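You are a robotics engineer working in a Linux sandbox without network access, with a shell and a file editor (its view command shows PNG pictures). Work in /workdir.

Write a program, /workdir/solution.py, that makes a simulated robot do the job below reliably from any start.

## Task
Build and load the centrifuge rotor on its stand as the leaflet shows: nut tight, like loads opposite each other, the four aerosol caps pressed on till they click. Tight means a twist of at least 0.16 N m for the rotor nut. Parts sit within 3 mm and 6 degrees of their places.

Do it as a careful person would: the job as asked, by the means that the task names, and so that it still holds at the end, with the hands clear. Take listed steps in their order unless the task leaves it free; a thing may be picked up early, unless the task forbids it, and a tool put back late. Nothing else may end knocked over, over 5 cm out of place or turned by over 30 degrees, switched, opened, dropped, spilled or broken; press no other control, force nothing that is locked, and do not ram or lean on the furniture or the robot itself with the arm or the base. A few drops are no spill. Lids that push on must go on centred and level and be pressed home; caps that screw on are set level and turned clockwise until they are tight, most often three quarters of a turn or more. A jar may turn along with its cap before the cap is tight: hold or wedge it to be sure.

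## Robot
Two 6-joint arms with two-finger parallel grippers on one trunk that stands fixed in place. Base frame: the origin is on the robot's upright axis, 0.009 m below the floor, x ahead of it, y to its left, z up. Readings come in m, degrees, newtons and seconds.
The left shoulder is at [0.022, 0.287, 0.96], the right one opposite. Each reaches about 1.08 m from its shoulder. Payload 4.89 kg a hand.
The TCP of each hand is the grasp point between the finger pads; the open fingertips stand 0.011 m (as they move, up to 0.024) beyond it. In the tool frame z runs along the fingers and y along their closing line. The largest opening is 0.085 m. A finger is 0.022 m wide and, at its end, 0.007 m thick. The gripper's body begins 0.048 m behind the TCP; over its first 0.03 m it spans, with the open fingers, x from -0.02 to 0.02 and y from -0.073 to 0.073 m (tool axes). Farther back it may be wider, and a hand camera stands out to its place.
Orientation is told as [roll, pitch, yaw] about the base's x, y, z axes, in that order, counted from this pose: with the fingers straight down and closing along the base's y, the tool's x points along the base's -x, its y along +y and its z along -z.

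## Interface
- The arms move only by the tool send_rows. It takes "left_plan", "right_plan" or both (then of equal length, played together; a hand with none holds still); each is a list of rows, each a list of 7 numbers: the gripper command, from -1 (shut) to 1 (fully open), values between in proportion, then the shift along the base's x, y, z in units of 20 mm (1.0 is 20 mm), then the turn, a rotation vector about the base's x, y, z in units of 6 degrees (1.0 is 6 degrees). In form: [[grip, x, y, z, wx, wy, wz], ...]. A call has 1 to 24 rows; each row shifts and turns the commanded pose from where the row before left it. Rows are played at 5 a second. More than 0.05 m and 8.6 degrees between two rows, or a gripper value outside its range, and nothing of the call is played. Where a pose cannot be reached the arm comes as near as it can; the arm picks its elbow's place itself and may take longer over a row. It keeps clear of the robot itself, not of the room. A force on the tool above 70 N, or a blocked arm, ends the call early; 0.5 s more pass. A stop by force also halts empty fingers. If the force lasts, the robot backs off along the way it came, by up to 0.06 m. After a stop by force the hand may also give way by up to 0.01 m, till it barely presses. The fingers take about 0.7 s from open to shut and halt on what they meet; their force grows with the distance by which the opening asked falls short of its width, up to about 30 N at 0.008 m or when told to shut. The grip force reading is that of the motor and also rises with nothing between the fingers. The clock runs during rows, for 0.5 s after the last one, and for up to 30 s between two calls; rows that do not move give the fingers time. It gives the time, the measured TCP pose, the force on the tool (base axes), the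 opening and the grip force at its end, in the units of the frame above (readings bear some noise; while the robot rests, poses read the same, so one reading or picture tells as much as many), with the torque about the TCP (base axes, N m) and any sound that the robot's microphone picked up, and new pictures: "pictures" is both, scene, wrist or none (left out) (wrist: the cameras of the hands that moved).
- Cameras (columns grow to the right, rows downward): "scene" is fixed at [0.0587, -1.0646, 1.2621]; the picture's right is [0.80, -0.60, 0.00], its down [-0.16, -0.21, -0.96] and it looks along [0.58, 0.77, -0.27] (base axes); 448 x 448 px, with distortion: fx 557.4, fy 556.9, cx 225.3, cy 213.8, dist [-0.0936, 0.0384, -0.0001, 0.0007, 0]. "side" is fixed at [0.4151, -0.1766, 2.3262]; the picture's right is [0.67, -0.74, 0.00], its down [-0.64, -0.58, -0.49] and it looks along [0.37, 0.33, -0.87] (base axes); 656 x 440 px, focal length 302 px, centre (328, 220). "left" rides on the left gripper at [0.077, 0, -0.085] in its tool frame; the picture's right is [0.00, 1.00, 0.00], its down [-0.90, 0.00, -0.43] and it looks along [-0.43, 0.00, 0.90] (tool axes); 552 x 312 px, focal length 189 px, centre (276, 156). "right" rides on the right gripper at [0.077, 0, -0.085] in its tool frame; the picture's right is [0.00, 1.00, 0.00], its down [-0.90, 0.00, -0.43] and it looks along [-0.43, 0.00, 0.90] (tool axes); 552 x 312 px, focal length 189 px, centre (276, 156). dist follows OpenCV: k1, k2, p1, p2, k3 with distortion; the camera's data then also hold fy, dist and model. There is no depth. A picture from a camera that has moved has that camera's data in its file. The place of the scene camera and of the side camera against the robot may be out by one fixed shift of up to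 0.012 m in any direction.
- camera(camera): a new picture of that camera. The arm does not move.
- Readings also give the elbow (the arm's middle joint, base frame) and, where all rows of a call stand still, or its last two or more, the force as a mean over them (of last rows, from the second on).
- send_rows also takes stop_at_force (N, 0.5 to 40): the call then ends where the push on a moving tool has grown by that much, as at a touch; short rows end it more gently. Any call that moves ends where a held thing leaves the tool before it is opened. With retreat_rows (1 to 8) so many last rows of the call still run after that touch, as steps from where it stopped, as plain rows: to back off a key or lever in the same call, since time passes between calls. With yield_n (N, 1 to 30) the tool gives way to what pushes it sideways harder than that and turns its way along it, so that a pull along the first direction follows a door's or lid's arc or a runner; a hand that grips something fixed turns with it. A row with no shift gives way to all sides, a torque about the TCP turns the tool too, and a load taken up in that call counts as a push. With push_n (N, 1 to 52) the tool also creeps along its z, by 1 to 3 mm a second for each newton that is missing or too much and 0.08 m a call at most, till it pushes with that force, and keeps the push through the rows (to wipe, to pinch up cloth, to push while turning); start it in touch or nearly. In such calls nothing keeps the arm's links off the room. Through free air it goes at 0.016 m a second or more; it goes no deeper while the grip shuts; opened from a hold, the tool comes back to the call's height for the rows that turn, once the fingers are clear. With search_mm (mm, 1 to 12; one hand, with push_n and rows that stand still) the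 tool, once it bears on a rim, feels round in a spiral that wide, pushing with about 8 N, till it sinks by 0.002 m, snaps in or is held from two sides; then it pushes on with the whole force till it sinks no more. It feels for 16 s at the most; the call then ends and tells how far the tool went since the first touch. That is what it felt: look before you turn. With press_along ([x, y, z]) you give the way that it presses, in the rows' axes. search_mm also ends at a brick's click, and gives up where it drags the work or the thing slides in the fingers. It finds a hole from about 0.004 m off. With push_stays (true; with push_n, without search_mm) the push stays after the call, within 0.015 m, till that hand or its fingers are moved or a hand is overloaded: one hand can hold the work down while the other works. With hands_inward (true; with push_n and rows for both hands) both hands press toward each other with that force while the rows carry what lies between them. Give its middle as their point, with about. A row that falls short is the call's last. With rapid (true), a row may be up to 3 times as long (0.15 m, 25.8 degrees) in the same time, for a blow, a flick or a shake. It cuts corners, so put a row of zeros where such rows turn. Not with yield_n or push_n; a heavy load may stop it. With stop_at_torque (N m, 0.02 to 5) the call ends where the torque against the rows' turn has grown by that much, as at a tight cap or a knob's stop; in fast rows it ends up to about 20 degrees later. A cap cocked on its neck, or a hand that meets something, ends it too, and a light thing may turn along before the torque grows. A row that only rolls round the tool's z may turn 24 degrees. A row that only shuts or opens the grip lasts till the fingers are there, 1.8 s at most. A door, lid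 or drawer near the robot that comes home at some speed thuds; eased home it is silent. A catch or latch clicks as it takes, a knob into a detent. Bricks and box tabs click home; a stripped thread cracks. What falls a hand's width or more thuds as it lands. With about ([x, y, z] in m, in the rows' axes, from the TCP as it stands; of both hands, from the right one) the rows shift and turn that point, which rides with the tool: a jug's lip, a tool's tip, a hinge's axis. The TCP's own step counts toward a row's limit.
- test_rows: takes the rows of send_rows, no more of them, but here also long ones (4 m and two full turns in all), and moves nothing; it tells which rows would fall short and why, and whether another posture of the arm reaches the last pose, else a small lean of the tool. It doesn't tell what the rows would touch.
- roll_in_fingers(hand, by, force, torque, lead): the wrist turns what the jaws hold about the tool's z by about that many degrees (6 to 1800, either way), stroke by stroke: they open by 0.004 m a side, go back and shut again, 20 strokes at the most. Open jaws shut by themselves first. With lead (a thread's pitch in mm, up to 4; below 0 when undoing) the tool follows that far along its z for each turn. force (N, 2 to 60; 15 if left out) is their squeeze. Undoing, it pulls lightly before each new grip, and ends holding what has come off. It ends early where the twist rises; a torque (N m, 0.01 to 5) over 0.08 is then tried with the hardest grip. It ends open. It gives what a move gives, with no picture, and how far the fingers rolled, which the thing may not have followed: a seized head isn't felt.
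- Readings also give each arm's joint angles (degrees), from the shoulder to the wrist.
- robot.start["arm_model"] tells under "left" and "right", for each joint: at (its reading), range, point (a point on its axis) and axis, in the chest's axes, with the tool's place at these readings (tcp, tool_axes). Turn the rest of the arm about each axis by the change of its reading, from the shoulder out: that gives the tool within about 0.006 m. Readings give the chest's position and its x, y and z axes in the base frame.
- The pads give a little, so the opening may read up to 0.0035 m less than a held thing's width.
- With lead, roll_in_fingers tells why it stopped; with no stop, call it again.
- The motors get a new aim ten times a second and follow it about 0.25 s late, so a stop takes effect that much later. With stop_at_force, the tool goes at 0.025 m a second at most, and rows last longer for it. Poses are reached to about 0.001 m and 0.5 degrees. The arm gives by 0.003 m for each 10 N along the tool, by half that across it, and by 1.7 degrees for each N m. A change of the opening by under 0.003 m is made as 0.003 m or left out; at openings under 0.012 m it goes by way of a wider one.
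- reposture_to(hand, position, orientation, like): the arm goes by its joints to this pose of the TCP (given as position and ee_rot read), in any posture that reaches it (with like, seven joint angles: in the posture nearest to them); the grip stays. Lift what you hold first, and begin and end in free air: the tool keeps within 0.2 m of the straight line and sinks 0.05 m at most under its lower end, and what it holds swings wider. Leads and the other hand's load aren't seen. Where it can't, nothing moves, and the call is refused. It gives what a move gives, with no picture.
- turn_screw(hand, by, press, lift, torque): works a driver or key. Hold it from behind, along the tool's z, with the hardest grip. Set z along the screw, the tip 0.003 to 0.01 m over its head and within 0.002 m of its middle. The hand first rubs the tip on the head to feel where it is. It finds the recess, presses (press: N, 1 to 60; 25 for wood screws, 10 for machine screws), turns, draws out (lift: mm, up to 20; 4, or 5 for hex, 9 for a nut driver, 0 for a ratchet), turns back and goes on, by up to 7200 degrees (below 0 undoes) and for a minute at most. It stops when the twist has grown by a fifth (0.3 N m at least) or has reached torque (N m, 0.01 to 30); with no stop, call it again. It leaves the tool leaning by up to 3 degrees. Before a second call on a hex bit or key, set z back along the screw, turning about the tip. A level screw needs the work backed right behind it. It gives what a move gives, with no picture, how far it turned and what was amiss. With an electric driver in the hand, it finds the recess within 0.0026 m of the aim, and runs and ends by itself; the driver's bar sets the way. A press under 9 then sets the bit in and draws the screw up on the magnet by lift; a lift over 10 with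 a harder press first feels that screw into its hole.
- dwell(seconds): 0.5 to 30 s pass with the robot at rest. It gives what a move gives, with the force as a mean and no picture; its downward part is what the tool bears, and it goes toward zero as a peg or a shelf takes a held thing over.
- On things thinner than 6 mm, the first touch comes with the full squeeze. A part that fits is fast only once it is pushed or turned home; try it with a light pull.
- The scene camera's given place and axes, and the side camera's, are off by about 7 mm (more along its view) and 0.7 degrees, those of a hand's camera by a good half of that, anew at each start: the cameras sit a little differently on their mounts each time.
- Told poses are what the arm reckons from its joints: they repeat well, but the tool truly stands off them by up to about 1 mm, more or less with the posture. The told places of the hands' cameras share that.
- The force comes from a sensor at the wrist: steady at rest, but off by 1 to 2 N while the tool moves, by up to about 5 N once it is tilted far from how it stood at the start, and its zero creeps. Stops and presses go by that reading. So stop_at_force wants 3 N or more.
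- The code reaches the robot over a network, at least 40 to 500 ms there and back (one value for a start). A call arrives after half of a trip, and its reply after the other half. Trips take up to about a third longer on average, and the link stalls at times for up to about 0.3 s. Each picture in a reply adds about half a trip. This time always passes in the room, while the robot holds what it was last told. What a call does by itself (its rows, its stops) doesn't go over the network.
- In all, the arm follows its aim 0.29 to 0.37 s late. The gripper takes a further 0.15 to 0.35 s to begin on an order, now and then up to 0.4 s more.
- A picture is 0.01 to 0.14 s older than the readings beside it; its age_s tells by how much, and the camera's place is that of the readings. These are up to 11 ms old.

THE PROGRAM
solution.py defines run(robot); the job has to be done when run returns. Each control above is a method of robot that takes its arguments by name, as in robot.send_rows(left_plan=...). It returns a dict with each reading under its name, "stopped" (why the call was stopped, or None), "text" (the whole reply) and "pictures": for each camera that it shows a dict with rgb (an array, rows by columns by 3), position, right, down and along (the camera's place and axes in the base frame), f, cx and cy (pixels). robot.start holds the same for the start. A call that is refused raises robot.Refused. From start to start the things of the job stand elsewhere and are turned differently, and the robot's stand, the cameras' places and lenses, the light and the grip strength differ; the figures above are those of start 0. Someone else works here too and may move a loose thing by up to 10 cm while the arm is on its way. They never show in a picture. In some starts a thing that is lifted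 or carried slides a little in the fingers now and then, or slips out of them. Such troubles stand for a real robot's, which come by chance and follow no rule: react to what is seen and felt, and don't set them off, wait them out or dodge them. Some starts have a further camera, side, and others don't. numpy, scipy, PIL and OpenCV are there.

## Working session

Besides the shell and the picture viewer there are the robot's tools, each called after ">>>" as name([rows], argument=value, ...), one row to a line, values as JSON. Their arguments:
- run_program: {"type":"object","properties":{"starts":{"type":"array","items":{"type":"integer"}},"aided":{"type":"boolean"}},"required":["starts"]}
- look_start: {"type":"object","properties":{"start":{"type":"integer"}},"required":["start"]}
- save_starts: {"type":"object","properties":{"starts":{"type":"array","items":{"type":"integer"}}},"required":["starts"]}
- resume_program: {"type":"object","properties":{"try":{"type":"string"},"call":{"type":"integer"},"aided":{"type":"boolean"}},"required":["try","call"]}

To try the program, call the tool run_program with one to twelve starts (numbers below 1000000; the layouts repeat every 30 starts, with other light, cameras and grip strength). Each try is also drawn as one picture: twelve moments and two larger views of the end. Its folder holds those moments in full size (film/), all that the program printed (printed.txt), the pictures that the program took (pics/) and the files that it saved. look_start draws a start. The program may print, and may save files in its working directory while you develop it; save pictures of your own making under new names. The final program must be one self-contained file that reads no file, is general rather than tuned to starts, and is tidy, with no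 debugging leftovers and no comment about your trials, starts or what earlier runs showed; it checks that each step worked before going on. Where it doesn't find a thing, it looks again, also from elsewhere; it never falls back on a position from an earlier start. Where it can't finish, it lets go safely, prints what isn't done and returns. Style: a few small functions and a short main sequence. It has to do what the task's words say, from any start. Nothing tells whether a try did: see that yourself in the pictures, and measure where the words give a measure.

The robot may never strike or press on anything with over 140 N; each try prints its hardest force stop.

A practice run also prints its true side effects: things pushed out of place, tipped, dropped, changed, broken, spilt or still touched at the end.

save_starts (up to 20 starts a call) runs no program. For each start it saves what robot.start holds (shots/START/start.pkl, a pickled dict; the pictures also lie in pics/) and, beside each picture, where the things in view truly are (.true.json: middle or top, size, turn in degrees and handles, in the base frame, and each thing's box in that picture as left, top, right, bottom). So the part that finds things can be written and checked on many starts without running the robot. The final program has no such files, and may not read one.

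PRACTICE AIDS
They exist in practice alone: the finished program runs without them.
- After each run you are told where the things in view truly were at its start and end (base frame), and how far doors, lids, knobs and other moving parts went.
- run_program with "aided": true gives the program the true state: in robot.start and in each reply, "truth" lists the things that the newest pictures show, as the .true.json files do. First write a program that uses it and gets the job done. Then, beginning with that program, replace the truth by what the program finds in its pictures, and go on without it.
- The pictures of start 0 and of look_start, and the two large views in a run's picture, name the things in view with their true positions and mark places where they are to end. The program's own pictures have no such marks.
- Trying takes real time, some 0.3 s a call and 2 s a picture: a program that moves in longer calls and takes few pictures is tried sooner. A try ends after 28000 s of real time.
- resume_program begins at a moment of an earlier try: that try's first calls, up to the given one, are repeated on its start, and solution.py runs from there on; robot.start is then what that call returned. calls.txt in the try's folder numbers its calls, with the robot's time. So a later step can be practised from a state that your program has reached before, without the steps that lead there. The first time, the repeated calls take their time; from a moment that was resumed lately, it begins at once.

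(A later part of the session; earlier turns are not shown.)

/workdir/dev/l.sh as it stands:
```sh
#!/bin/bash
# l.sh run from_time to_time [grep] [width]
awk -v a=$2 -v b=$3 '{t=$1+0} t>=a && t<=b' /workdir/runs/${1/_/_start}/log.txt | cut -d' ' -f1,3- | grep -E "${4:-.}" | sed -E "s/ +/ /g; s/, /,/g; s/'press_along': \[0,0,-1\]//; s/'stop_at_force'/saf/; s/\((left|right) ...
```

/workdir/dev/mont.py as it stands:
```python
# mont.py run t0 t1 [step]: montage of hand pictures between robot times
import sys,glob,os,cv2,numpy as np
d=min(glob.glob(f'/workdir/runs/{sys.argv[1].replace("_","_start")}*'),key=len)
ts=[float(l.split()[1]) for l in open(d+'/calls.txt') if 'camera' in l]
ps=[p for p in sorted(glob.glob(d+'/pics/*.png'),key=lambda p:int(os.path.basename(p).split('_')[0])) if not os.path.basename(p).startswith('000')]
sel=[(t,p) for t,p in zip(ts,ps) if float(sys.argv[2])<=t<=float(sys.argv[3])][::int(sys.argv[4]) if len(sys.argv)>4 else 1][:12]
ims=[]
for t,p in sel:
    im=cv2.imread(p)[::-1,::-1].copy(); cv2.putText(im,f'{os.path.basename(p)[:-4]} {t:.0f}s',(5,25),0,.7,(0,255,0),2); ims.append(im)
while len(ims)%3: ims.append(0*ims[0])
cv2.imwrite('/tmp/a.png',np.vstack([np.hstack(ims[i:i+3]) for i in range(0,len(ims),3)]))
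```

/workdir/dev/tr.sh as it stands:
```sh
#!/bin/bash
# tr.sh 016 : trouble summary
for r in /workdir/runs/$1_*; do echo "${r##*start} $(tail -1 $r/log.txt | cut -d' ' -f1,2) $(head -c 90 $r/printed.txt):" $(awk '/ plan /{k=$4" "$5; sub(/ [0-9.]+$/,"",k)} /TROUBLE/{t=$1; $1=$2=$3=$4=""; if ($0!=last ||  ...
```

>>> run_program(starts=[121,122,123,124,125,126,127,128,129,130,131,132], aided=false)

```text
start 121: the program ran to its end; ended at 1258 s after 500 calls; force stops 0; side effects: none; picture: runs/027_start121/film.png
truly, at the start (base frame, m): rotor stand middle [0.889, -0.026, 0.802], turned -89.0 degrees; rotor cross middle [0.912, -0.339, 0.77], turned -161.0 degrees; rotor bucket middle [0.923, 0.153, 0.784], turned -105.0 degrees; yellow tube adapter middle [0.694, 0.111, 0.788], turned 54.0 degrees; short yellow sample tube middle [0.758, -0.224, 0.793], turned -89.0 degrees; short yellow sample tube middle [0.759, -0.262, 0.793], turned -89.0 degrees; rotor bucket middle [0.975, 0.26, 0.784], turned -153.0 degrees; red tube adapter middle [0.736, -0.099, 0.788], turned 30.0 degrees; long red sample tube middle [0.76, -0.3, 0.805], turned -89.0 degrees; rotor bucket middle [0.675, 0.317, 0.784], turned 169.0 degrees; yellow tube adapter middle [0.898, 0.232, 0.788], turned -103.0 degrees; short yellow sample tube middle [0.76, -0.338, 0.793], turned -89.0 degrees; short yellow sample tube middle [0.761, -0.376, 0.793], turned -89.0 degrees; rotor bucket middle [0.853, 0.349, 0.784], turned -145.0 degrees; red tube adapter middle [1.03, 0.171, 0.788], turned -128.0 degrees; long red sample tube middle [0.762, -0.414, 0.805], turned -89.0 degrees
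truly, at the end (base frame, m): rotor stand middle [0.889, -0.026, 0.802], turned -89.0 degrees; rotor cross middle [0.889, -0.026, 0.819], turned 180.0 degrees; rotor bucket middle [0.888, -0.097, 0.797], turned -90.0 degrees; yellow tube adapter middle [0.888, 0.047, 0.807], turned 91.0 degrees; short yellow sample tube middle [0.899, 0.047, 0.838], turned -44.0 degrees; short yellow sample tube middle [0.876, 0.047, 0.838], turned -90.0 degrees; rotor bucket middle [0.817, -0.025, 0.797], turned -180.0 degrees; red tube adapter middle [0.962, -0.026, 0.807], turned 0.0 degrees; long red sample tube middle [0.964, -0.026, 0.833], turned -75.0 degrees; rotor bucket middle [0.961, -0.026, 0.797], turned 180.0 degrees; yellow tube adapter middle [0.888, -0.098, 0.807], turned -90.0 degrees; short yellow sample tube middle [0.899, -0.1, 0.838], turned -15.0 degrees; short yellow sample tube middle [0.877, -0.1, 0.838], turned -16.0 degrees; rotor bucket middle [0.889, 0.046, 0.797], turned -90.0 degrees; red tube adapter middle [0.817, -0.025, 0.807], turned -179.0 degrees; long red sample tube middle [0.817, -0.025, 0.833], turned -65.0 degrees
Done.

start 122: the program ran to its end; ended at 1114 s after 478 calls; force stops 0; side effects: none; picture: runs/027_start122/film.png
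truly, at the start (base frame, m): rotor stand middle [0.879, 0.032, 0.792], turned -87.0 degrees; rotor cross middle [0.915, -0.226, 0.76], turned -125.0 degrees; rotor bucket middle [0.843, 0.279, 0.774], turned -25.0 degrees; yellow tube adapter middle [0.663, 0.261, 0.778], turned -132.0 degrees; short yellow sample tube middle [0.733, -0.154, 0.783], turned -88.0 degrees; short yellow sample tube middle [0.735, -0.192, 0.783], turned -88.0 degrees; rotor bucket middle [0.746, 0.215, 0.774], turned 128.0 degrees; red tube adapter middle [0.841, 0.191, 0.778], turned 56.0 degrees; long red sample tube middle [0.736, -0.23, 0.795], turned -88.0 degrees; rotor bucket middle [0.631, 0.433, 0.774], turned 70.0 degrees; yellow tube adapter middle [0.945, 0.363, 0.778], turned 79.0 degrees; short yellow sample tube middle [0.737, -0.268, 0.783], turned -88.0 degrees; short yellow sample tube middle [0.738, -0.306, 0.783], turned -88.0 degrees; rotor bucket middle [0.954, 0.426, 0.774], turned -85.0 degrees; red tube adapter middle [0.875, 0.409, 0.778], turned -106.0 degrees; long red sample tube middle [0.739, -0.344, 0.795], turned -88.0 degrees
truly, at the end (base frame, m): rotor stand middle [0.879, 0.032, 0.792], turned -87.0 degrees; rotor cross middle [0.879, 0.032, 0.809], turned -87.0 degrees; rotor bucket middle [0.875, 0.104, 0.787], turned -87.0 degrees; yellow tube adapter middle [0.881, -0.041, 0.797], turned -87.0 degrees; short yellow sample tube middle [0.869, -0.04, 0.828], turned -89.0 degrees; short yellow sample tube middle [0.892, -0.04, 0.828], turned -132.0 degrees; rotor bucket middle [0.95, 0.035, 0.787], turned -177.0 degrees; red tube adapter middle [0.806, 0.028, 0.797], turned 3.0 degrees; long red sample tube middle [0.95, 0.035, 0.823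], turned -57.0 degrees; rotor bucket middle [0.881, -0.041, 0.787], turned 93.0 degrees; yellow tube adapter middle [0.875, 0.105, 0.797], turned 93.0 degrees; short yellow sample tube middle [0.886, 0.106, 0.828], turned -41.0 degrees; short yellow sample tube middle [0.863, 0.105, 0.828], turned -15.0 degrees; rotor bucket middle [0.806, 0.028, 0.787], turned -177.0 degrees; red tube adapter middle [0.95, 0.035, 0.797], turned -177.0 degrees; long red sample tube middle [0.806, 0.028, 0.823], turned -66.0 degrees
Done.

start 123: the program ran to its end; ended at 935 s after 471 calls; force stops 0; side effects: none; picture: runs/027_start123/film.png
truly, at the start (base frame, m): rotor stand middle [0.883, 0.209, 0.798], turned -84.0 degrees; rotor cross middle [0.943, -0.044, 0.766], turned 112.0 degrees; rotor bucket middle [0.683, 0.273, 0.78], turned 55.0 degrees; yellow tube adapter middle [1.051, 0.136, 0.784], turned 179.0 degrees; short yellow sample tube middle [0.77, 0.0, 0.789], turned -84.0 degrees; short yellow sample tube middle [0.774, -0.038, 0.789], turned -84.0 degrees; rotor bucket middle [0.839, 0.547, 0.78], turned -10.0 degrees; red tube adapter middle [0.753, 0.511, 0.784], turned 72.0 degrees; long red sample tube middle [0.778, -0.075, 0.801], turned -84.0 degrees; rotor bucket middle [0.659, 0.563, 0.78], turned 20.0 degrees; yellow tube adapter middle [0.885, 0.384, 0.784], turned -21.0 degrees; short yellow sample tube middle [0.782, -0.113, 0.789], turned -84.0 degrees; short yellow sample tube middle [0.786, -0.151, 0.789], turned -84.0 degrees; rotor bucket middle [1.105, 0.569, 0.78], turned -37.0 degrees; red tube adapter middle [0.78, 0.383, 0.784], turned -30.0 degrees; long red sample tube middle [0.79, -0.189, 0.801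], turned -84.0 degrees
truly, at the end (base frame, m): rotor stand middle [0.883, 0.209, 0.798], turned -84.0 degrees; rotor cross middle [0.882, 0.209, 0.815], turned -174.0 degrees; rotor bucket middle [0.889, 0.136, 0.793], turned 96.0 degrees; yellow tube adapter middle [0.875, 0.281, 0.803], turned -84.0 degrees; short yellow sample tube middle [0.899, 0.139, 0.834], turned -33.0 degrees; short yellow sample tube middle [0.877, 0.137, 0.834], turned -48.0 degrees; rotor bucket middle [0.876, 0.28, 0.793], turned -84.0 degrees; red tube adapter middle [0.812, 0.202, 0.803], turned 6.0 degrees; long red sample tube middle [0.953, 0.216, 0.829], turned -55.0 degrees; rotor bucket middle [0.953, 0.216, 0.793], turned 6.0 degrees; yellow tube adapter middle [0.888, 0.137, 0.803], turned -84.0 degrees; short yellow sample tube middle [0.886, 0.283, 0.834], turned -16.0 degrees; short yellow sample tube middle [0.863, 0.28, 0.834], turned -16.0 degrees; rotor bucket middle [0.811, 0.202, 0.793], turned 6.0 degrees; red tube adapter middle [0.953, 0.216, 0.803], turned 6.0 degrees; long red sample tube middle [0.812, 0.202, 0.829], turned -58.0 degrees
Done.

start 124: the program ran to its end; ended at 1162 s after 543 calls; force stops 0; side effects: none; picture: runs/027_start124/film.png
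truly, at the start (base frame, m): rotor stand middle [0.911, -0.073, 0.798], turned -1.0 degrees; rotor cross middle [0.887, -0.359, 0.766], turned -99.0 degrees; rotor bucket middle [0.856, 0.154, 0.78], turned -50.0 degrees; yellow tube adapter middle [0.752, 0.33, 0.785], turned -20.0 degrees; short yellow sample tube middle [0.739, -0.236, 0.789], turned -87.0 degrees; short yellow sample tube middle [0.741, -0.274, 0.789], turned -87.0 degrees; rotor bucket middle [0.971, 0.228, 0.78], turned -37.0 degrees; red tube adapter middle [0.752, -0.093, 0.785], turned 170.0 degrees; long red sample tube middle [0.743, -0.311, 0.802], turned -87.0 degrees; rotor bucket middle [1.068, 0.197, 0.78], turned -67.0 degrees; yellow tube adapter middle [0.677, 0.041, 0.785], turned 32.0 degrees; short yellow sample tube middle [0.745, -0.349, 0.789], turned -87.0 degrees; short yellow sample tube middle [0.748, -0.387, 0.789], turned -87.0 degrees; rotor bucket middle [0.85, 0.316, 0.78], turned 78.0 degrees; red tube adapter middle [0.777, 0.091, 0.785], turned -25.0 degrees; long red sample tube middle [0.75, -0.425, 0.802], turned -87.0 degrees
truly, at the end (base frame, m): rotor stand middle [0.911, -0.073, 0.798], turned -1.0 degrees; rotor cross middle [0.911, -0.073, 0.816], turned -89.0 degrees; rotor bucket middle [0.909, 0.0, 0.794], turned -89.0 degrees; yellow tube adapter middle [0.911, -0.144, 0.803], turned -89.0 degrees; short yellow sample tube middle [0.896, -0.002, 0.835], turned -25.0 degrees; short yellow sample tube middle [0.922, -0.145, 0.835], turned -11.0 degrees; rotor bucket middle [0.912, -0.144, 0.794], turned -89.0 degrees; red tube adapter middle [0.982, -0.072, 0.803], turned -179.0 degrees; long red sample tube middle [0.837, -0.076, 0.829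], turned -68.0 degrees; rotor bucket middle [0.839, -0.075, 0.794], turned 1.0 degrees; yellow tube adapter middle [0.908, -0.001, 0.803], turned 91.0 degrees; short yellow sample tube middle [0.899, -0.145, 0.835], turned -160.0 degrees; short yellow sample tube middle [0.919, -0.002, 0.835], turned 5.0 degrees; rotor bucket middle [0.982, -0.072, 0.794], turned 1.0 degrees; red tube adapter middle [0.838, -0.075, 0.803], turned 1.0 degrees; long red sample tube middle [0.982, -0.073, 0.829], turned -41.0 degrees
Done.

start 125: the program ran to its end; ended at 3913 s after 1113 calls; force stops 0; side effects: sr bucket0 on the floor; sr cap1 on the floor; picture: runs/027_start125/film.png
truly, at the start (base frame, m): rotor stand middle [0.834, 0.049, 0.787], turned -86.0 degrees; rotor cross middle [0.897, -0.236, 0.755], turned 86.0 degrees; rotor bucket middle [0.734, 0.268, 0.769], turned 56.0 degrees; yellow tube adapter middle [0.661, 0.085, 0.774], turned -105.0 degrees; short yellow sample tube middle [0.677, -0.106, 0.778], turned -92.0 degrees; short yellow sample tube middle [0.676, -0.144, 0.778], turned -92.0 degrees; rotor bucket middle [0.963, 0.243, 0.769], turned -98.0 degrees; red tube adapter middle [0.957, 0.388, 0.774], turned 54.0 degrees; long red sample tube middle [0.674, -0.182, 0.791], turned -92.0 degrees; rotor bucket middle [0.64, 0.389, 0.769], turned 177.0 degrees; yellow tube adapter middle [0.887, 0.377, 0.774], turned 116.0 degrees; short yellow sample tube middle [0.673, -0.22, 0.778], turned -92.0 degrees; short yellow sample tube middle [0.671, -0.258, 0.778], turned -92.0 degrees; rotor bucket middle [0.965, 0.492, 0.769], turned -104.0 degrees; red tube adapter middle [0.796, 0.459, 0.774], turned -111.0 degrees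; long red sample tube middle [0.67, -0.296, 0.791], turned -92.0 degrees
truly, at the end (base frame, m): 
Gave up: no bucket is to be seen. Not done: bucket, yellow adapter, yellow adapter, red adapter, red adapter, red tube, yellow tube, yellow tube, yellow tube, yellow tube, red tube, cap, cap, cap, cap, levelling

start 126: the program ran to its end; ended at 1469 s after 593 calls; force stops 0; side effects: none; picture: runs/027_start126/film.png
truly, at the start (base frame, m): rotor stand middle [0.956, 0.03, 0.801], turned 92.0 degrees; rotor cross middle [0.963, -0.239, 0.77], turned 94.0 degrees; rotor bucket middle [1.008, 0.201, 0.784], turned -98.0 degrees; yellow tube adapter middle [0.742, -0.026, 0.788], turned -31.0 degrees; short yellow sample tube middle [0.783, -0.143, 0.793], turned -83.0 degrees; short yellow sample tube middle [0.788, -0.181, 0.793], turned -83.0 degrees; rotor bucket middle [1.099, 0.43, 0.784], turned 11.0 degrees; red tube adapter middle [0.693, 0.327, 0.788], turned -114.0 degrees; long red sample tube middle [0.792, -0.219, 0.805], turned -83.0 degrees; rotor bucket middle [0.94, 0.304, 0.784], turned -33.0 degrees; yellow tube adapter middle [0.82, 0.459, 0.788], turned 74.0 degrees; short yellow sample tube middle [0.797, -0.256, 0.793], turned -83.0 degrees; short yellow sample tube middle [0.801, -0.294, 0.793], turned -83.0 degrees; rotor bucket middle [0.939, 0.423, 0.784], turned -110.0 degrees; red tube adapter middle [0.754, 0.136, 0.788], turned -178.0 degrees; long red sample tube middle [0.806, -0.332, 0.805], turned -83.0 degrees
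truly, at the end (base frame, m): rotor stand middle [0.956, 0.029, 0.801], turned 92.0 degrees; rotor cross middle [0.957, 0.03, 0.819], turned 91.0 degrees; rotor bucket middle [0.959, -0.042, 0.797], turned -89.0 degrees; yellow tube adapter middle [0.96, -0.042, 0.807], turned -89.0 degrees; short yellow sample tube middle [0.965, 0.103, 0.838], turned -68.0 degrees; short yellow sample tube middle [0.948, -0.045, 0.838], turned -142.0 degrees; rotor bucket middle [0.884, 0.028, 0.797], turned 1.0 degrees; red tube adapter middle [1.028, 0.032, 0.807], turned 1.0 degrees; long red sample tube middle [1.028, 0.032, 0.833], turned -71.0 degrees; rotor bucket middle [1.028, 0.032, 0.797], turned 1.0 degrees; yellow tube adapter middle [0.954, 0.101, 0.807], turned 91.0 degrees; short yellow sample tube middle [0.971, -0.043, 0.838], turned -47.0 degrees; short yellow sample tube middle [0.943, 0.102, 0.838], turned -148.0 degrees; rotor bucket middle [0.955, 0.101, 0.797], turned -89.0 degrees; red tube adapter middle [0.885, 0.029, 0.807], turned -179.0 degrees; long red sample tube middle [0.887, 0.029, 0.833], turned -60.0 degrees
Done.

start 127: the program ran to its end; ended at 1113 s after 475 calls; force stops 0; side effects: none; picture: runs/027_start127/film.png
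truly, at the start (base frame, m): rotor stand middle [0.838, 0.054, 0.793], turned -83.0 degrees; rotor cross middle [0.927, -0.193, 0.761], turned 178.0 degrees; rotor bucket middle [0.889, 0.229, 0.775], turned -40.0 degrees; yellow tube adapter middle [0.632, 0.383, 0.78], turned -71.0 degrees; short yellow sample tube middle [0.724, -0.14, 0.784], turned -83.0 degrees; short yellow sample tube middle [0.729, -0.177, 0.784], turned -83.0 degrees; rotor bucket middle [0.875, 0.377, 0.775], turned -171.0 degrees; red tube adapter middle [1.064, 0.37, 0.78], turned -155.0 degrees; long red sample tube middle [0.734, -0.215, 0.797], turned -83.0 degrees; rotor bucket middle [0.717, 0.356, 0.775], turned -94.0 degrees; yellow tube adapter middle [0.616, 0.277, 0.78], turned -64.0 degrees; short yellow sample tube middle [0.738, -0.253, 0.784], turned -83.0 degrees; short yellow sample tube middle [0.743, -0.29, 0.784], turned -83.0 degrees; rotor bucket middle [0.813, 0.478, 0.775], turned 3.0 degrees; red tube adapter middle [0.641, 0.204, 0.78], turned 145.0 degrees; long red sample tube middle [0.747, -0.328, 0.797], turned -83.0 degrees
truly, at the end (base frame, m): rotor stand middle [0.838, 0.054, 0.793], turned -83.0 degrees; rotor cross middle [0.838, 0.054, 0.811], turned -172.0 degrees; rotor bucket middle [0.828, 0.126, 0.789], turned -81.0 degrees; yellow tube adapter middle [0.848, -0.017, 0.799], turned -82.0 degrees; short yellow sample tube middle [0.836, -0.017, 0.83], turned -138.0 degrees; short yellow sample tube middle [0.839, 0.126, 0.83], turned -61.0 degrees; rotor bucket middle [0.909, 0.066, 0.789], turned -172.0 degrees; red tube adapter middle [0.766, 0.045, 0.799], turned -172.0 degrees; long red sample tube middle [0.907, 0.065, 0.825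], turned -60.0 degrees; rotor bucket middle [0.848, -0.017, 0.789], turned -82.0 degrees; yellow tube adapter middle [0.828, 0.125, 0.799], turned -81.0 degrees; short yellow sample tube middle [0.859, -0.014, 0.83], turned -3.0 degrees; short yellow sample tube middle [0.816, 0.122, 0.83], turned -16.0 degrees; rotor bucket middle [0.766, 0.045, 0.789], turned 9.0 degrees; red tube adapter middle [0.908, 0.066, 0.799], turned -172.0 degrees; long red sample tube middle [0.767, 0.045, 0.825], turned -53.0 degrees
Done.

start 128: the program ran to its end; ended at 1051 s after 491 calls; force stops 0; side effects: none; picture: runs/027_start128/film.png
truly, at the start (base frame, m): rotor stand middle [0.897, -0.088, 0.79], turned -98.0 degrees; rotor cross middle [0.861, -0.321, 0.758], turned -174.0 degrees; rotor bucket middle [0.994, 0.067, 0.772], turned -92.0 degrees; yellow tube adapter middle [0.895, 0.069, 0.777], turned 19.0 degrees; short yellow sample tube middle [0.695, -0.233, 0.781], turned -94.0 degrees; short yellow sample tube middle [0.692, -0.271, 0.781], turned -94.0 degrees; rotor bucket middle [0.847, 0.16, 0.772], turned 129.0 degrees; red tube adapter middle [0.737, 0.043, 0.777], turned 54.0 degrees; long red sample tube middle [0.689, -0.309, 0.794], turned -94.0 degrees; rotor bucket middle [0.658, 0.109, 0.772], turned -3.0 degrees; yellow tube adapter middle [0.862, 0.295, 0.777], turned -78.0 degrees; short yellow sample tube middle [0.687, -0.347, 0.781], turned -94.0 degrees; short yellow sample tube middle [0.684, -0.385, 0.781], turned -94.0 degrees; rotor bucket middle [0.946, 0.317, 0.772], turned -59.0 degrees; red tube adapter middle [1.017, 0.17, 0.777], turned 53.0 degrees; long red sample tube middle [0.681, -0.423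, 0.794], turned -94.0 degrees
truly, at the end (base frame, m): rotor stand middle [0.896, -0.088, 0.79], turned -98.0 degrees; rotor cross middle [0.897, -0.089, 0.808], turned 171.0 degrees; rotor bucket middle [0.825, -0.077, 0.786], turned 172.0 degrees; yellow tube adapter middle [0.885, -0.159, 0.795], turned 82.0 degrees; short yellow sample tube middle [0.897, -0.015, 0.827], turned -105.0 degrees; short yellow sample tube middle [0.919, -0.019, 0.827], turned -130.0 degrees; rotor bucket middle [0.885, -0.16, 0.786], turned 82.0 degrees; red tube adapter middle [0.967, -0.1, 0.795], turned -9.0 degrees; long red sample tube middle [0.966, -0.1, 0.821], turned -87.0 degrees; rotor bucket middle [0.968, -0.1, 0.786], turned -9.0 degrees; yellow tube adapter middle [0.908, -0.018, 0.795], turned -99.0 degrees; short yellow sample tube middle [0.896, -0.16, 0.827], turned -28.0 degrees; short yellow sample tube middle [0.873, -0.156, 0.827], turned -12.0 degrees; rotor bucket middle [0.908, -0.019, 0.786], turned -99.0 degrees; red tube adapter middle [0.825, -0.077, 0.795], turned -8.0 degrees; long red sample tube middle [0.825, -0.077, 0.821], turned -75.0 degrees
Done.

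start 129: the program ran to its end; ended at 1659 s after 626 calls; force stops 0; side effects: none; picture: runs/027_start129/film.png
truly, at the start (base frame, m): rotor stand middle [0.924, 0.131, 0.799], turned 163.0 degrees; rotor cross middle [0.979, -0.167, 0.767], turned 93.0 degrees; rotor bucket middle [0.963, 0.308, 0.781], turned -88.0 degrees; yellow tube adapter middle [0.912, 0.375, 0.785], turned -103.0 degrees; short yellow sample tube middle [0.764, -0.054, 0.79], turned -88.0 degrees; short yellow sample tube middle [0.765, -0.092, 0.79], turned -88.0 degrees; rotor bucket middle [1.042, 0.344, 0.781], turned 2.0 degrees; red tube adapter middle [0.815, 0.308, 0.785], turned 46.0 degrees; long red sample tube middle [0.767, -0.13, 0.802], turned -88.0 degrees; rotor bucket middle [0.941, 0.451, 0.781], turned -94.0 degrees; yellow tube adapter middle [0.792, 0.439, 0.785], turned -103.0 degrees; short yellow sample tube middle [0.768, -0.168, 0.79], turned -88.0 degrees; short yellow sample tube middle [0.769, -0.206, 0.79], turned -88.0 degrees; rotor bucket middle [1.048, 0.484, 0.781], turned -150.0 degrees; red tube adapter middle [0.852, 0.507, 0.785], turned 50.0 degrees; long red sample tube middle [0.77, -0.244, 0.802], turned -88.0 degrees
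truly, at the end (base frame, m): rotor stand middle [0.924, 0.131, 0.799], turned 163.0 degrees; rotor cross middle [0.924, 0.131, 0.816], turned 73.0 degrees; rotor bucket middle [0.945, 0.199, 0.794], turned -107.0 degrees; yellow tube adapter middle [0.945, 0.2, 0.804], turned -107.0 degrees; short yellow sample tube middle [0.912, 0.06, 0.835], turned -48.0 degrees; short yellow sample tube middle [0.957, 0.197, 0.835], turned -59.0 degrees; rotor bucket middle [0.992, 0.11, 0.794], turned -18.0 degrees; red tube adapter middle [0.855, 0.154, 0.804], turned -17.0 degrees; long red sample tube middle [0.993, 0.108, 0.83], turned -73.0 degrees; rotor bucket middle [0.901, 0.062, 0.794], turned -108.0 degrees; yellow tube adapter middle [0.901, 0.062, 0.804], turned -108.0 degrees; short yellow sample tube middle [0.89, 0.067, 0.835], turned -44.0 degrees; short yellow sample tube middle [0.934, 0.204, 0.835], turned -46.0 degrees; rotor bucket middle [0.855, 0.154, 0.794], turned -17.0 degrees; red tube adapter middle [0.992, 0.109, 0.804], turned -18.0 degrees; long red sample tube middle [0.857, 0.153, 0.83], turned -60.0 degrees
Done.

start 130: the program ran to its end; ended at 2394 s after 876 calls; force stops 0; side effects: sr adapter2 on the floor; picture: runs/027_start130/film.png
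truly, at the start (base frame, m): rotor stand middle [0.826, 0.009, 0.786], turned -86.0 degrees; rotor cross middle [0.852, -0.245, 0.754], turned 100.0 degrees; rotor bucket middle [0.704, 0.355, 0.768], turned 25.0 degrees; yellow tube adapter middle [0.75, 0.203, 0.772], turned 80.0 degrees; short yellow sample tube middle [0.714, -0.179, 0.777], turned -87.0 degrees; short yellow sample tube middle [0.716, -0.217, 0.777], turned -87.0 degrees; rotor bucket middle [0.959, 0.226, 0.768], turned -168.0 degrees; red tube adapter middle [0.979, 0.005, 0.772], turned -36.0 degrees; long red sample tube middle [0.717, -0.255, 0.79], turned -87.0 degrees; rotor bucket middle [0.655, 0.073, 0.768], turned 45.0 degrees; yellow tube adapter middle [0.63, 0.284, 0.772], turned -82.0 degrees; short yellow sample tube middle [0.719, -0.292, 0.777], turned -87.0 degrees; short yellow sample tube middle [0.721, -0.33, 0.777], turned -87.0 degrees; rotor bucket middle [1.09, 0.295, 0.768], turned 145.0 degrees; red tube adapter middle [0.77, 0.441, 0.772], turned -7.0 degrees; long red sample tube middle [0.723, -0.368, 0.79], turned -87.0 degrees
truly, at the end (base frame, m): rotor stand middle [0.826, 0.009, 0.786], turned -86.0 degrees; rotor cross middle [0.826, 0.009, 0.804], turned 95.0 degrees; rotor bucket middle [0.898, 0.015, 0.782], turned 5.0 degrees; yellow tube adapter middle [0.832, -0.063, 0.791], turned 95.0 degrees; short yellow sample tube middle [0.714, -0.179, 0.777], turned -87.0 degrees; short yellow sample tube middle [0.716, -0.217, 0.777], turned -87.0 degrees; rotor bucket middle [0.754, 0.003, 0.782], turned 5.0 degrees; red tube adapter middle [0.979, 0.005, 0.772], turned -36.0 degrees; long red sample tube middle [0.717, -0.255, 0.79], turned -87.0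 degrees; rotor bucket middle [0.832, -0.063, 0.782], turned 95.0 degrees; yellow tube adapter middle [0.244, 0.436, 0.005], turned 128.0 degrees; short yellow sample tube middle [0.719, -0.292, 0.777], turned -87.0 degrees; short yellow sample tube middle [0.721, -0.33, 0.777], turned -87.0 degrees; rotor bucket middle [0.82, 0.08, 0.782], turned 95.0 degrees; red tube adapter middle [0.77, 0.441, 0.772], turned -7.0 degrees; long red sample tube middle [0.723, -0.368, 0.79], turned -87.0 degrees
Gave up: no yellow adapter is to be seen. Not done: yellow adapter, red adapter, red adapter, red tube, yellow tube, yellow tube, yellow tube, yellow tube, red tube, cap, cap, cap, cap, levelling

start 131: the program ran to its end; ended at 1063 s after 485 calls; force stops 0; side effects: none; picture: runs/027_start131/film.png
truly, at the start (base frame, m): rotor stand middle [0.861, 0.101, 0.795], turned -96.0 degrees; rotor cross middle [0.906, -0.213, 0.763], turned -82.0 degrees; rotor bucket middle [0.676, 0.218, 0.777], turned 74.0 degrees; yellow tube adapter middle [0.685, 0.357, 0.782], turned -6.0 degrees; short yellow sample tube middle [0.716, -0.117, 0.786], turned -90.0 degrees; short yellow sample tube middle [0.715, -0.155, 0.786], turned -90.0 degrees; rotor bucket middle [0.679, 0.471, 0.777], turned -98.0 degrees; red tube adapter middle [0.755, 0.319, 0.782], turned 29.0 degrees; long red sample tube middle [0.715, -0.193, 0.799], turned -90.0 degrees; rotor bucket middle [0.848, 0.307, 0.777], turned 119.0 degrees; yellow tube adapter middle [0.675, 0.295, 0.782], turned 116.0 degrees; short yellow sample tube middle [0.715, -0.231, 0.786], turned -90.0 degrees; short yellow sample tube middle [0.715, -0.269, 0.786], turned -90.0 degrees; rotor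 bucket middle [0.907, 0.421, 0.777], turned 132.0 degrees; red tube adapter middle [1.105, 0.415, 0.782], turned -105.0 degrees; long red sample tube middle [0.714, -0.307, 0.799], turned -90.0 degrees
truly, at the end (base frame, m): rotor stand middle [0.861, 0.101, 0.795], turned -96.0 degrees; rotor cross middle [0.861, 0.101, 0.813], turned -95.0 degrees; rotor bucket middle [0.867, 0.172, 0.791], turned 85.0 degrees; yellow tube adapter middle [0.866, 0.171, 0.8], turned -95.0 degrees; short yellow sample tube middle [0.863, 0.028, 0.832], turned -51.0 degrees; short yellow sample tube middle [0.841, 0.031, 0.832], turned -64.0 degrees; rotor bucket middle [0.933, 0.094, 0.791], turned 174.0 degrees; red tube adapter middle [0.932, 0.094, 0.8], turned -6.0 degrees; long red sample tube middle [0.93, 0.094, 0.826], turned -51.0 degrees; rotor bucket middle [0.853, 0.029, 0.791], turned 85.0 degrees; yellow tube adapter middle [0.853, 0.03, 0.8], turned 85.0 degrees; short yellow sample tube middle [0.877, 0.171, 0.832], turned -37.0 degrees; short yellow sample tube middle [0.854, 0.173, 0.832], turned -36.0 degrees; rotor bucket middle [0.788, 0.107, 0.791], turned 174.0 degrees; red tube adapter middle [0.789, 0.106, 0.8], turned 174.0 degrees; long red sample tube middle [0.791, 0.107, 0.826], turned -77.0 degrees
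Done.

start 132: the program ran to its end; ended at 968 s after 464 calls; force stops 0; side effects: none; picture: runs/027_start132/film.png
truly, at the start (base frame, m): rotor stand middle [0.849, 0.033, 0.785], turned -83.0 degrees; rotor cross middle [0.878, -0.286, 0.753], turned 105.0 degrees; rotor bucket middle [0.898, 0.203, 0.767], turned -88.0 degrees; yellow tube adapter middle [0.692, -0.037, 0.772], turned -134.0 degrees; short yellow sample tube middle [0.701, -0.159, 0.776], turned -88.0 degrees; short yellow sample tube middle [0.703, -0.197, 0.776], turned -88.0 degrees; rotor bucket middle [0.643, 0.12, 0.767], turned -85.0 degrees; red tube adapter middle [0.968, 0.236, 0.772], turned 166.0 degrees; long red sample tube middle [0.704, -0.235, 0.789], turned -88.0 degrees; rotor bucket middle [0.921, 0.316, 0.767], turned 139.0 degrees; yellow tube adapter middle [1.016, 0.419, 0.772], turned 171.0 degrees; short yellow sample tube middle [0.705, -0.273, 0.776], turned -88.0 degrees; short yellow sample tube middle [0.707, -0.311, 0.776], turned -88.0 degrees; rotor bucket middle [0.9, 0.44, 0.767], turned -170.0 degrees; red tube adapter middle [0.806, 0.384, 0.772], turned 7.0 degrees; long red sample tube middle [0.708, -0.349, 0.789], turned -88.0 degrees
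truly, at the end (base frame, m): rotor stand middle [0.85, 0.033, 0.785], turned -83.0 degrees; rotor cross middle [0.849, 0.033, 0.803], turned 96.0 degrees; rotor bucket middle [0.842, 0.104, 0.781], turned -84.0 degrees; yellow tube adapter middle [0.856, -0.038, 0.791], turned -84.0 degrees; short yellow sample tube middle [0.844, -0.038, 0.822], turned -98.0 degrees; short yellow sample tube middle [0.867, -0.036, 0.822], turned -128.0 degrees; rotor bucket middle [0.857, -0.039, 0.781], turned -84.0 degrees; red tube adapter middle [0.777, 0.026, 0.791], turned -174.0 degrees; long red sample tube middle [0.921, 0.041, 0.817], turned -66.0 degrees; rotor bucket middle [0.777, 0.026, 0.781], turned -174.0 degrees; yellow tube adapter middle [0.841, 0.104, 0.791], turned 96.0 degrees; short yellow sample tube middle [0.852, 0.106, 0.822], turned -52.0 degrees; short yellow sample tube middle [0.829, 0.103, 0.822], turned -20.0 degrees; rotor bucket middle [0.92, 0.04, 0.781], turned -174.0 degrees; red tube adapter middle [0.92, 0.041, 0.791], turned 6.0 degrees; long red sample tube middle [0.778, 0.026, 0.817], turned -67.0 degrees
Done.
```

```bash
cd /workdir/dev && ./tr.sh 027 | cut -c1-330; for r in 027_125 027_130 021_77; do t=$(grep "slipped" /workdir/runs/${r/_/_start}/log.txt | tail -1 | cut -ds -f1); echo "== $r $t"; ./l.sh $r $((t-16)) $((t+1)) . 210; done
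```

```text
121 1257s cpu51 Done.: 494s [bucket] the bucket has slid too far in the fingers;
122 1114s cpu49 Done.:
123 935s cpu54 Done.: 119s [cross] gone;
124 1162s cpu61 Done.: 363s [bucket] the fingers met something on their way down; 499s [bucket] the bucket has slid too far in the fingers;
125 3913s cpu3731 Gave up: no bucket is to be seen. Not done: bucket, yellow adapter, yellow adapter, red ad: 112s [cross] SLIP; 465s [bucket] SLIP; 619s [bucket] SLIP; 745s [bucket] moved; 1186s [bucket] no bucket is to be seen;
126 1469s cpu63 Done.: 139s [nut] moved; 872s [yellow tube] SLIP;
127 1113s cpu53 Done.:
128 1051s cpu49 Done.:
129 1658s cpu87 Done.: 115s [cross] SLIP; 895s [bucket] moved; 922s [bucket] SLIP; 1322s [cap] SLIP;
130 2393s cpu628 Gave up: no yellow adapter is to be seen. Not done: yellow adapter, red adapter, red adapt: 400s [bucket] SLIP; 480s [bucket] SLIP; 611s [yellow adapter] SLIP; 814s [yellow adapter] no yellow adapter is to be seen;
131 1063s cpu61 Done.:
132 968s cpu60 Done.:
== 027_125 619
604s #197 l20 [815.7 46.8 954.1] [-0.1,-32.3,45.0] F [1.1,1.6,-0.1] o 0.0852 0 
604s mouth cap [829.1 60. 99.5] 0
604s == checkpoint call 198 bucket
604s plan bucket 4.22 left (58,10,0) [964.8 491.2 0. ] [839. -24.4 16.1] True
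609s #199 l14 [968.8 508.3 864.7] [-0.2,-10.0,76.1] F [0.4,0.3,0.3] o 0.0691 0.1 
609s [29] pick bucket [ 0.4 -0.2 -0. ] [ 0. 0. -617.5] 0.752
610s #201 l1 [964.2 488.7 846.1] [-0.1,-10.2,75.6] F [0.5,1.2,0.2] o 0.0691 0.1 
613s #202 l1 {saf: 4} [964.5 489. 810.6] [-0.1,-10.1,75.6] F [0.3,0.7,-0.1] o 0.0691 0.1 
613s [30] close [ 0.6 -0.1 -0. ] [ 0. 0. -557.2] 0.805
616s #204 l1 [964.5 489. 810.8] [-0.2,-10.1,75.6] F [0.4,0.2,0.3] o 0.058 34.4 
619s #205 l24 [959.5 488.3 936.5] [0.2,-10.0,75.4] F [1.0,1.1,-0.1] o 0 13.1 STOP row 6 : the held thing left the tool
619s !! TROUBLE the part slipped out of the fingers
619s == checkpoint call 205 recover
620s #206 l1 [959.4 488.3 936.5] [0.2,-10.0,75.4] F [1.1,0.9,0.3] o 0.0161 0 
== 027_130 611
596s #225 l1 [828.1 -62.8 845.2] [0.0,-10.4,5.0] F [-0.5,0.9,0.4] o 0.04 0 
598s #226 l3 [837.8 -61.6 892.4] [0.0,-10.4,5.0] F [-0.5,0.7,0.6] o 0.04 0.1 
598s [50] swing [0.7 0. 0. ] [0.0,2.2,0.2] now 2.08 0.824
598s [51] seated yellow adapter 0.979
598s == checkpoint call 227 yellow adapter
598s plan yellow adapter 3.5 left (29,0,0) [629.4 284.1 0. ] [819.4 81. 25.7] True
602s #228 l12 [649.3 286.9 868.5] [-0.2,-0.1,7.8] F [0.1,0.9,0.6] o 0.04 0.2 
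602s [52] pick yellow adapter [ 0.2 -0.3 -0. ] [ 0. 0. -68.4] 0.972
604s #230 l1 [629.4 283.9 854.4] [0.0,0.0,7.7] F [0.0,0.7,1.0] o 0.04 0.1 
606s #231 l1 {saf: 4} [629.6 283.5 818.9] [0.0,0.0,7.7] F [-0.7,0.9,0.5] o 0.04 0.1 
606s [53] close [ 0.8 -0.2 0. ] [ 0. 0. -111.4] 0.966
609s #233 l1 [629.6 283.5 819.1] [0.0,0.0,7.7] F [-0.8,0.7,0.8] o 0.0288 38.9 
611s #234 l12 [688.7 252.6 910.9] [0.1,0.3,7.2] F [-0.8,0.8,-0.2] o 0 30.8 STOP row 7 : the held thing left the tool heard: thud
611s !! TROUBLE the part slipped out of the fingers
611s == checkpoint call 234 recover
612s #235 l1 [688.8 252.3 911. ] [0.1,0.2,7.2] F [-0.3,0.7,0.3] o 0.0158 0.1 heard: thud
== 021_77 434
421s #179 l15 {saf: 4} [760.4 14.4 834.6] [-0.3,-9.9,-82.7] F [-2.8,-0.6,-0.3] o 0.042 41.9 
421s lowered [-0.3 0.1 -0.1] [0.0,0.1,0.0]
422s #180 l1 [761.1 13.9 833.8] [-0.3,-9.9,-82.7] F [0.6,0.1,0.1] o 0.0532 0 
424s #181 l3 [762.4 3.7 880.8] [-0.3,-9.9,-82.7] F [0.3,-0.1,-0.6] o 0.0532 0.1 
424s [38] target cross [-0.6 -0.2 0. ] [0.0,0.0,0.1] 0.611
424s [39] seated bucket 0.694
424s == checkpoint call 182 yellow adapter
424s plan yellow adapter 3.73 left (29,10,0) [714.7 395.8 0. ] [840.6 -51.2 25.7] True
428s #183 l15 [732.1 401.2 880.8] [0.3,-10.0,17.0] F [-0.2,-0.7,0.6] o 0.04 0 
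428s [40] pick yellow adapter [ 0.3 -0.5 -0. ] [ 0. 0. -1502.8] 0.919
429s #185 l1 [712.8 394.7 862.2] [0.2,-10.1,15.5] F [0.4,-0.2,0.0] o 0.04 0 
431s #186 l1 {saf: 4} [713.1 394.6 827.1] [0.2,-10.0,15.6] F [0.2,0.2,-0.2] o 0.04 0 
431s [41] close [ 1.4 -0.8 0. ] [ 0. 0. -1580.5] 0.948
433s #188 l1 [713.1 394.6 827. ] [0.2,-10.0,15.6] F [0.0,0.0,0.1] o 0.0288 41.7 
434s #189 l22 [713.8 394.4 941.9] [0.2,-10.0,15.6] F [0.3,-0.5,-0.7] o 0 31.9 STOP row 6 : the held thing left the tool
434s !! TROUBLE the part slipped out of the fingers
434s == checkpoint call 189 recover
```

```bash
cd /workdir/dev && ./l.sh 027_125 452 604 "plan|TROUBLE|found|again|STOP|doubt|thud" 170; echo; ./l.sh 027_124 350 366 . 190; echo;  ./l.sh 027_124 470 500 "plan|hold|room|lowered|TROUBLE" 190; echo; ./l.sh 027_121 470 495 "plan|hold|room|lowered|TROUBLE" 190; python3 mont.py 027_125 455 604
```

```text
465s #161 l19 [758. 241.7 959. ] [-0.4,-9.3,-30.6] F [-0.2,0.5,-0.6] o 0.0019 1.7 STOP row 8 : the held thing left the tool heard: thud
465s !! TROUBLE the part slipped out of the fingers
467s #162 l1 [758. 241.7 959. ] [-0.4,-9.4,-30.6] F [-0.4,0.8,-0.4] o 0.0161 0 heard: thud
476s [26] doubt cap 0 0 [629.8 256.6 21.1] [638.9 232.6 21.1]
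476s found bucket 0.583 0.865 [1005.1 187. 83.6] [-532.4 -340.6 -775. ]
476s [27] again ['cap']
517s [28] again ['cap']
568s found cap 0.637 1 [829.1 60. 99.5] [ 903.3 -175.4 391.4]
604s plan bucket 4.22 left (58,10,0) [964.8 491.2 0. ] [839. -24.4 16.1] True

355s #149 l24 [ 479.5 519.7 1072.5] [0.1,0.1,-0.3] F [-0.4,0.3,0.1] o 0.0527 0 
360s #150 r19 [692.5 -42.7 882.8] [0.0,-29.9,30.2] F [0.3,-0.8,0.8] o 0.0695 0 
360s [18] pick bucket [ 0.3 -0.4 -0. ] [ 0. 0. 336.3] 0.852
361s #152 r1 [677.8 -51.8 857.7] [0.0,-29.9,30.1] F [0.0,-0.3,1.2] o 0.0695 0.1 
363s #153 r1 {saf: 4} [677.7 -51.7 835.1] [-0.1,-29.8,30.7] F [-0.1,-1.0,0.8] o 0.0695 0 STOP row 1 : touch
363s !! TROUBLE the fingers met something on their way down
363s == checkpoint call 153 recover
365s #154 r4 [677.6 -51.9 920.7] [-0.1,-29.8,30.7] F [-0.1,-0.5,0.5] o 0.0695 0.2 
366s #155 r5 [722.2 -24.2 963.9] [0.0,2.4,30.5] F [-0.3,0.3,0.2] o 0.0853 0.1 

475s hold 0.706 [ 0.5 -0.1 0.1] [-0.1,0.2,-0.0] 0.636 [ 0.1 -0.2 1. ] [0.1,0.4,-0.1] 
475s room 7.91 0.493
478s lowered [-0.4 0. 56. ] [-0.0,0.2,-0.0]
499s hold 0.329 [-0.1 -0.2 -0. ] [0.1,0.2,-0.1] 0.6 [ 1.3 -0.2 0.7] [-0.0,-11.0,0.3] SLID
499s room 8.46 10.9
499s !! TROUBLE the bucket has slid too far in the fingers

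472s lowered [ 0.3 0.5 55.2] [-0.2,-0.2,0.0]
494s hold 0.405 [ 0.1 -0. -0.1] [0.0,1.7,-0.1] 0.712 [-1.3 0.4 0.7] [-0.1,10.7,0.0] SLID
494s room 8.47 10.3
494s !! TROUBLE the bucket has slid too far in the fingers
```

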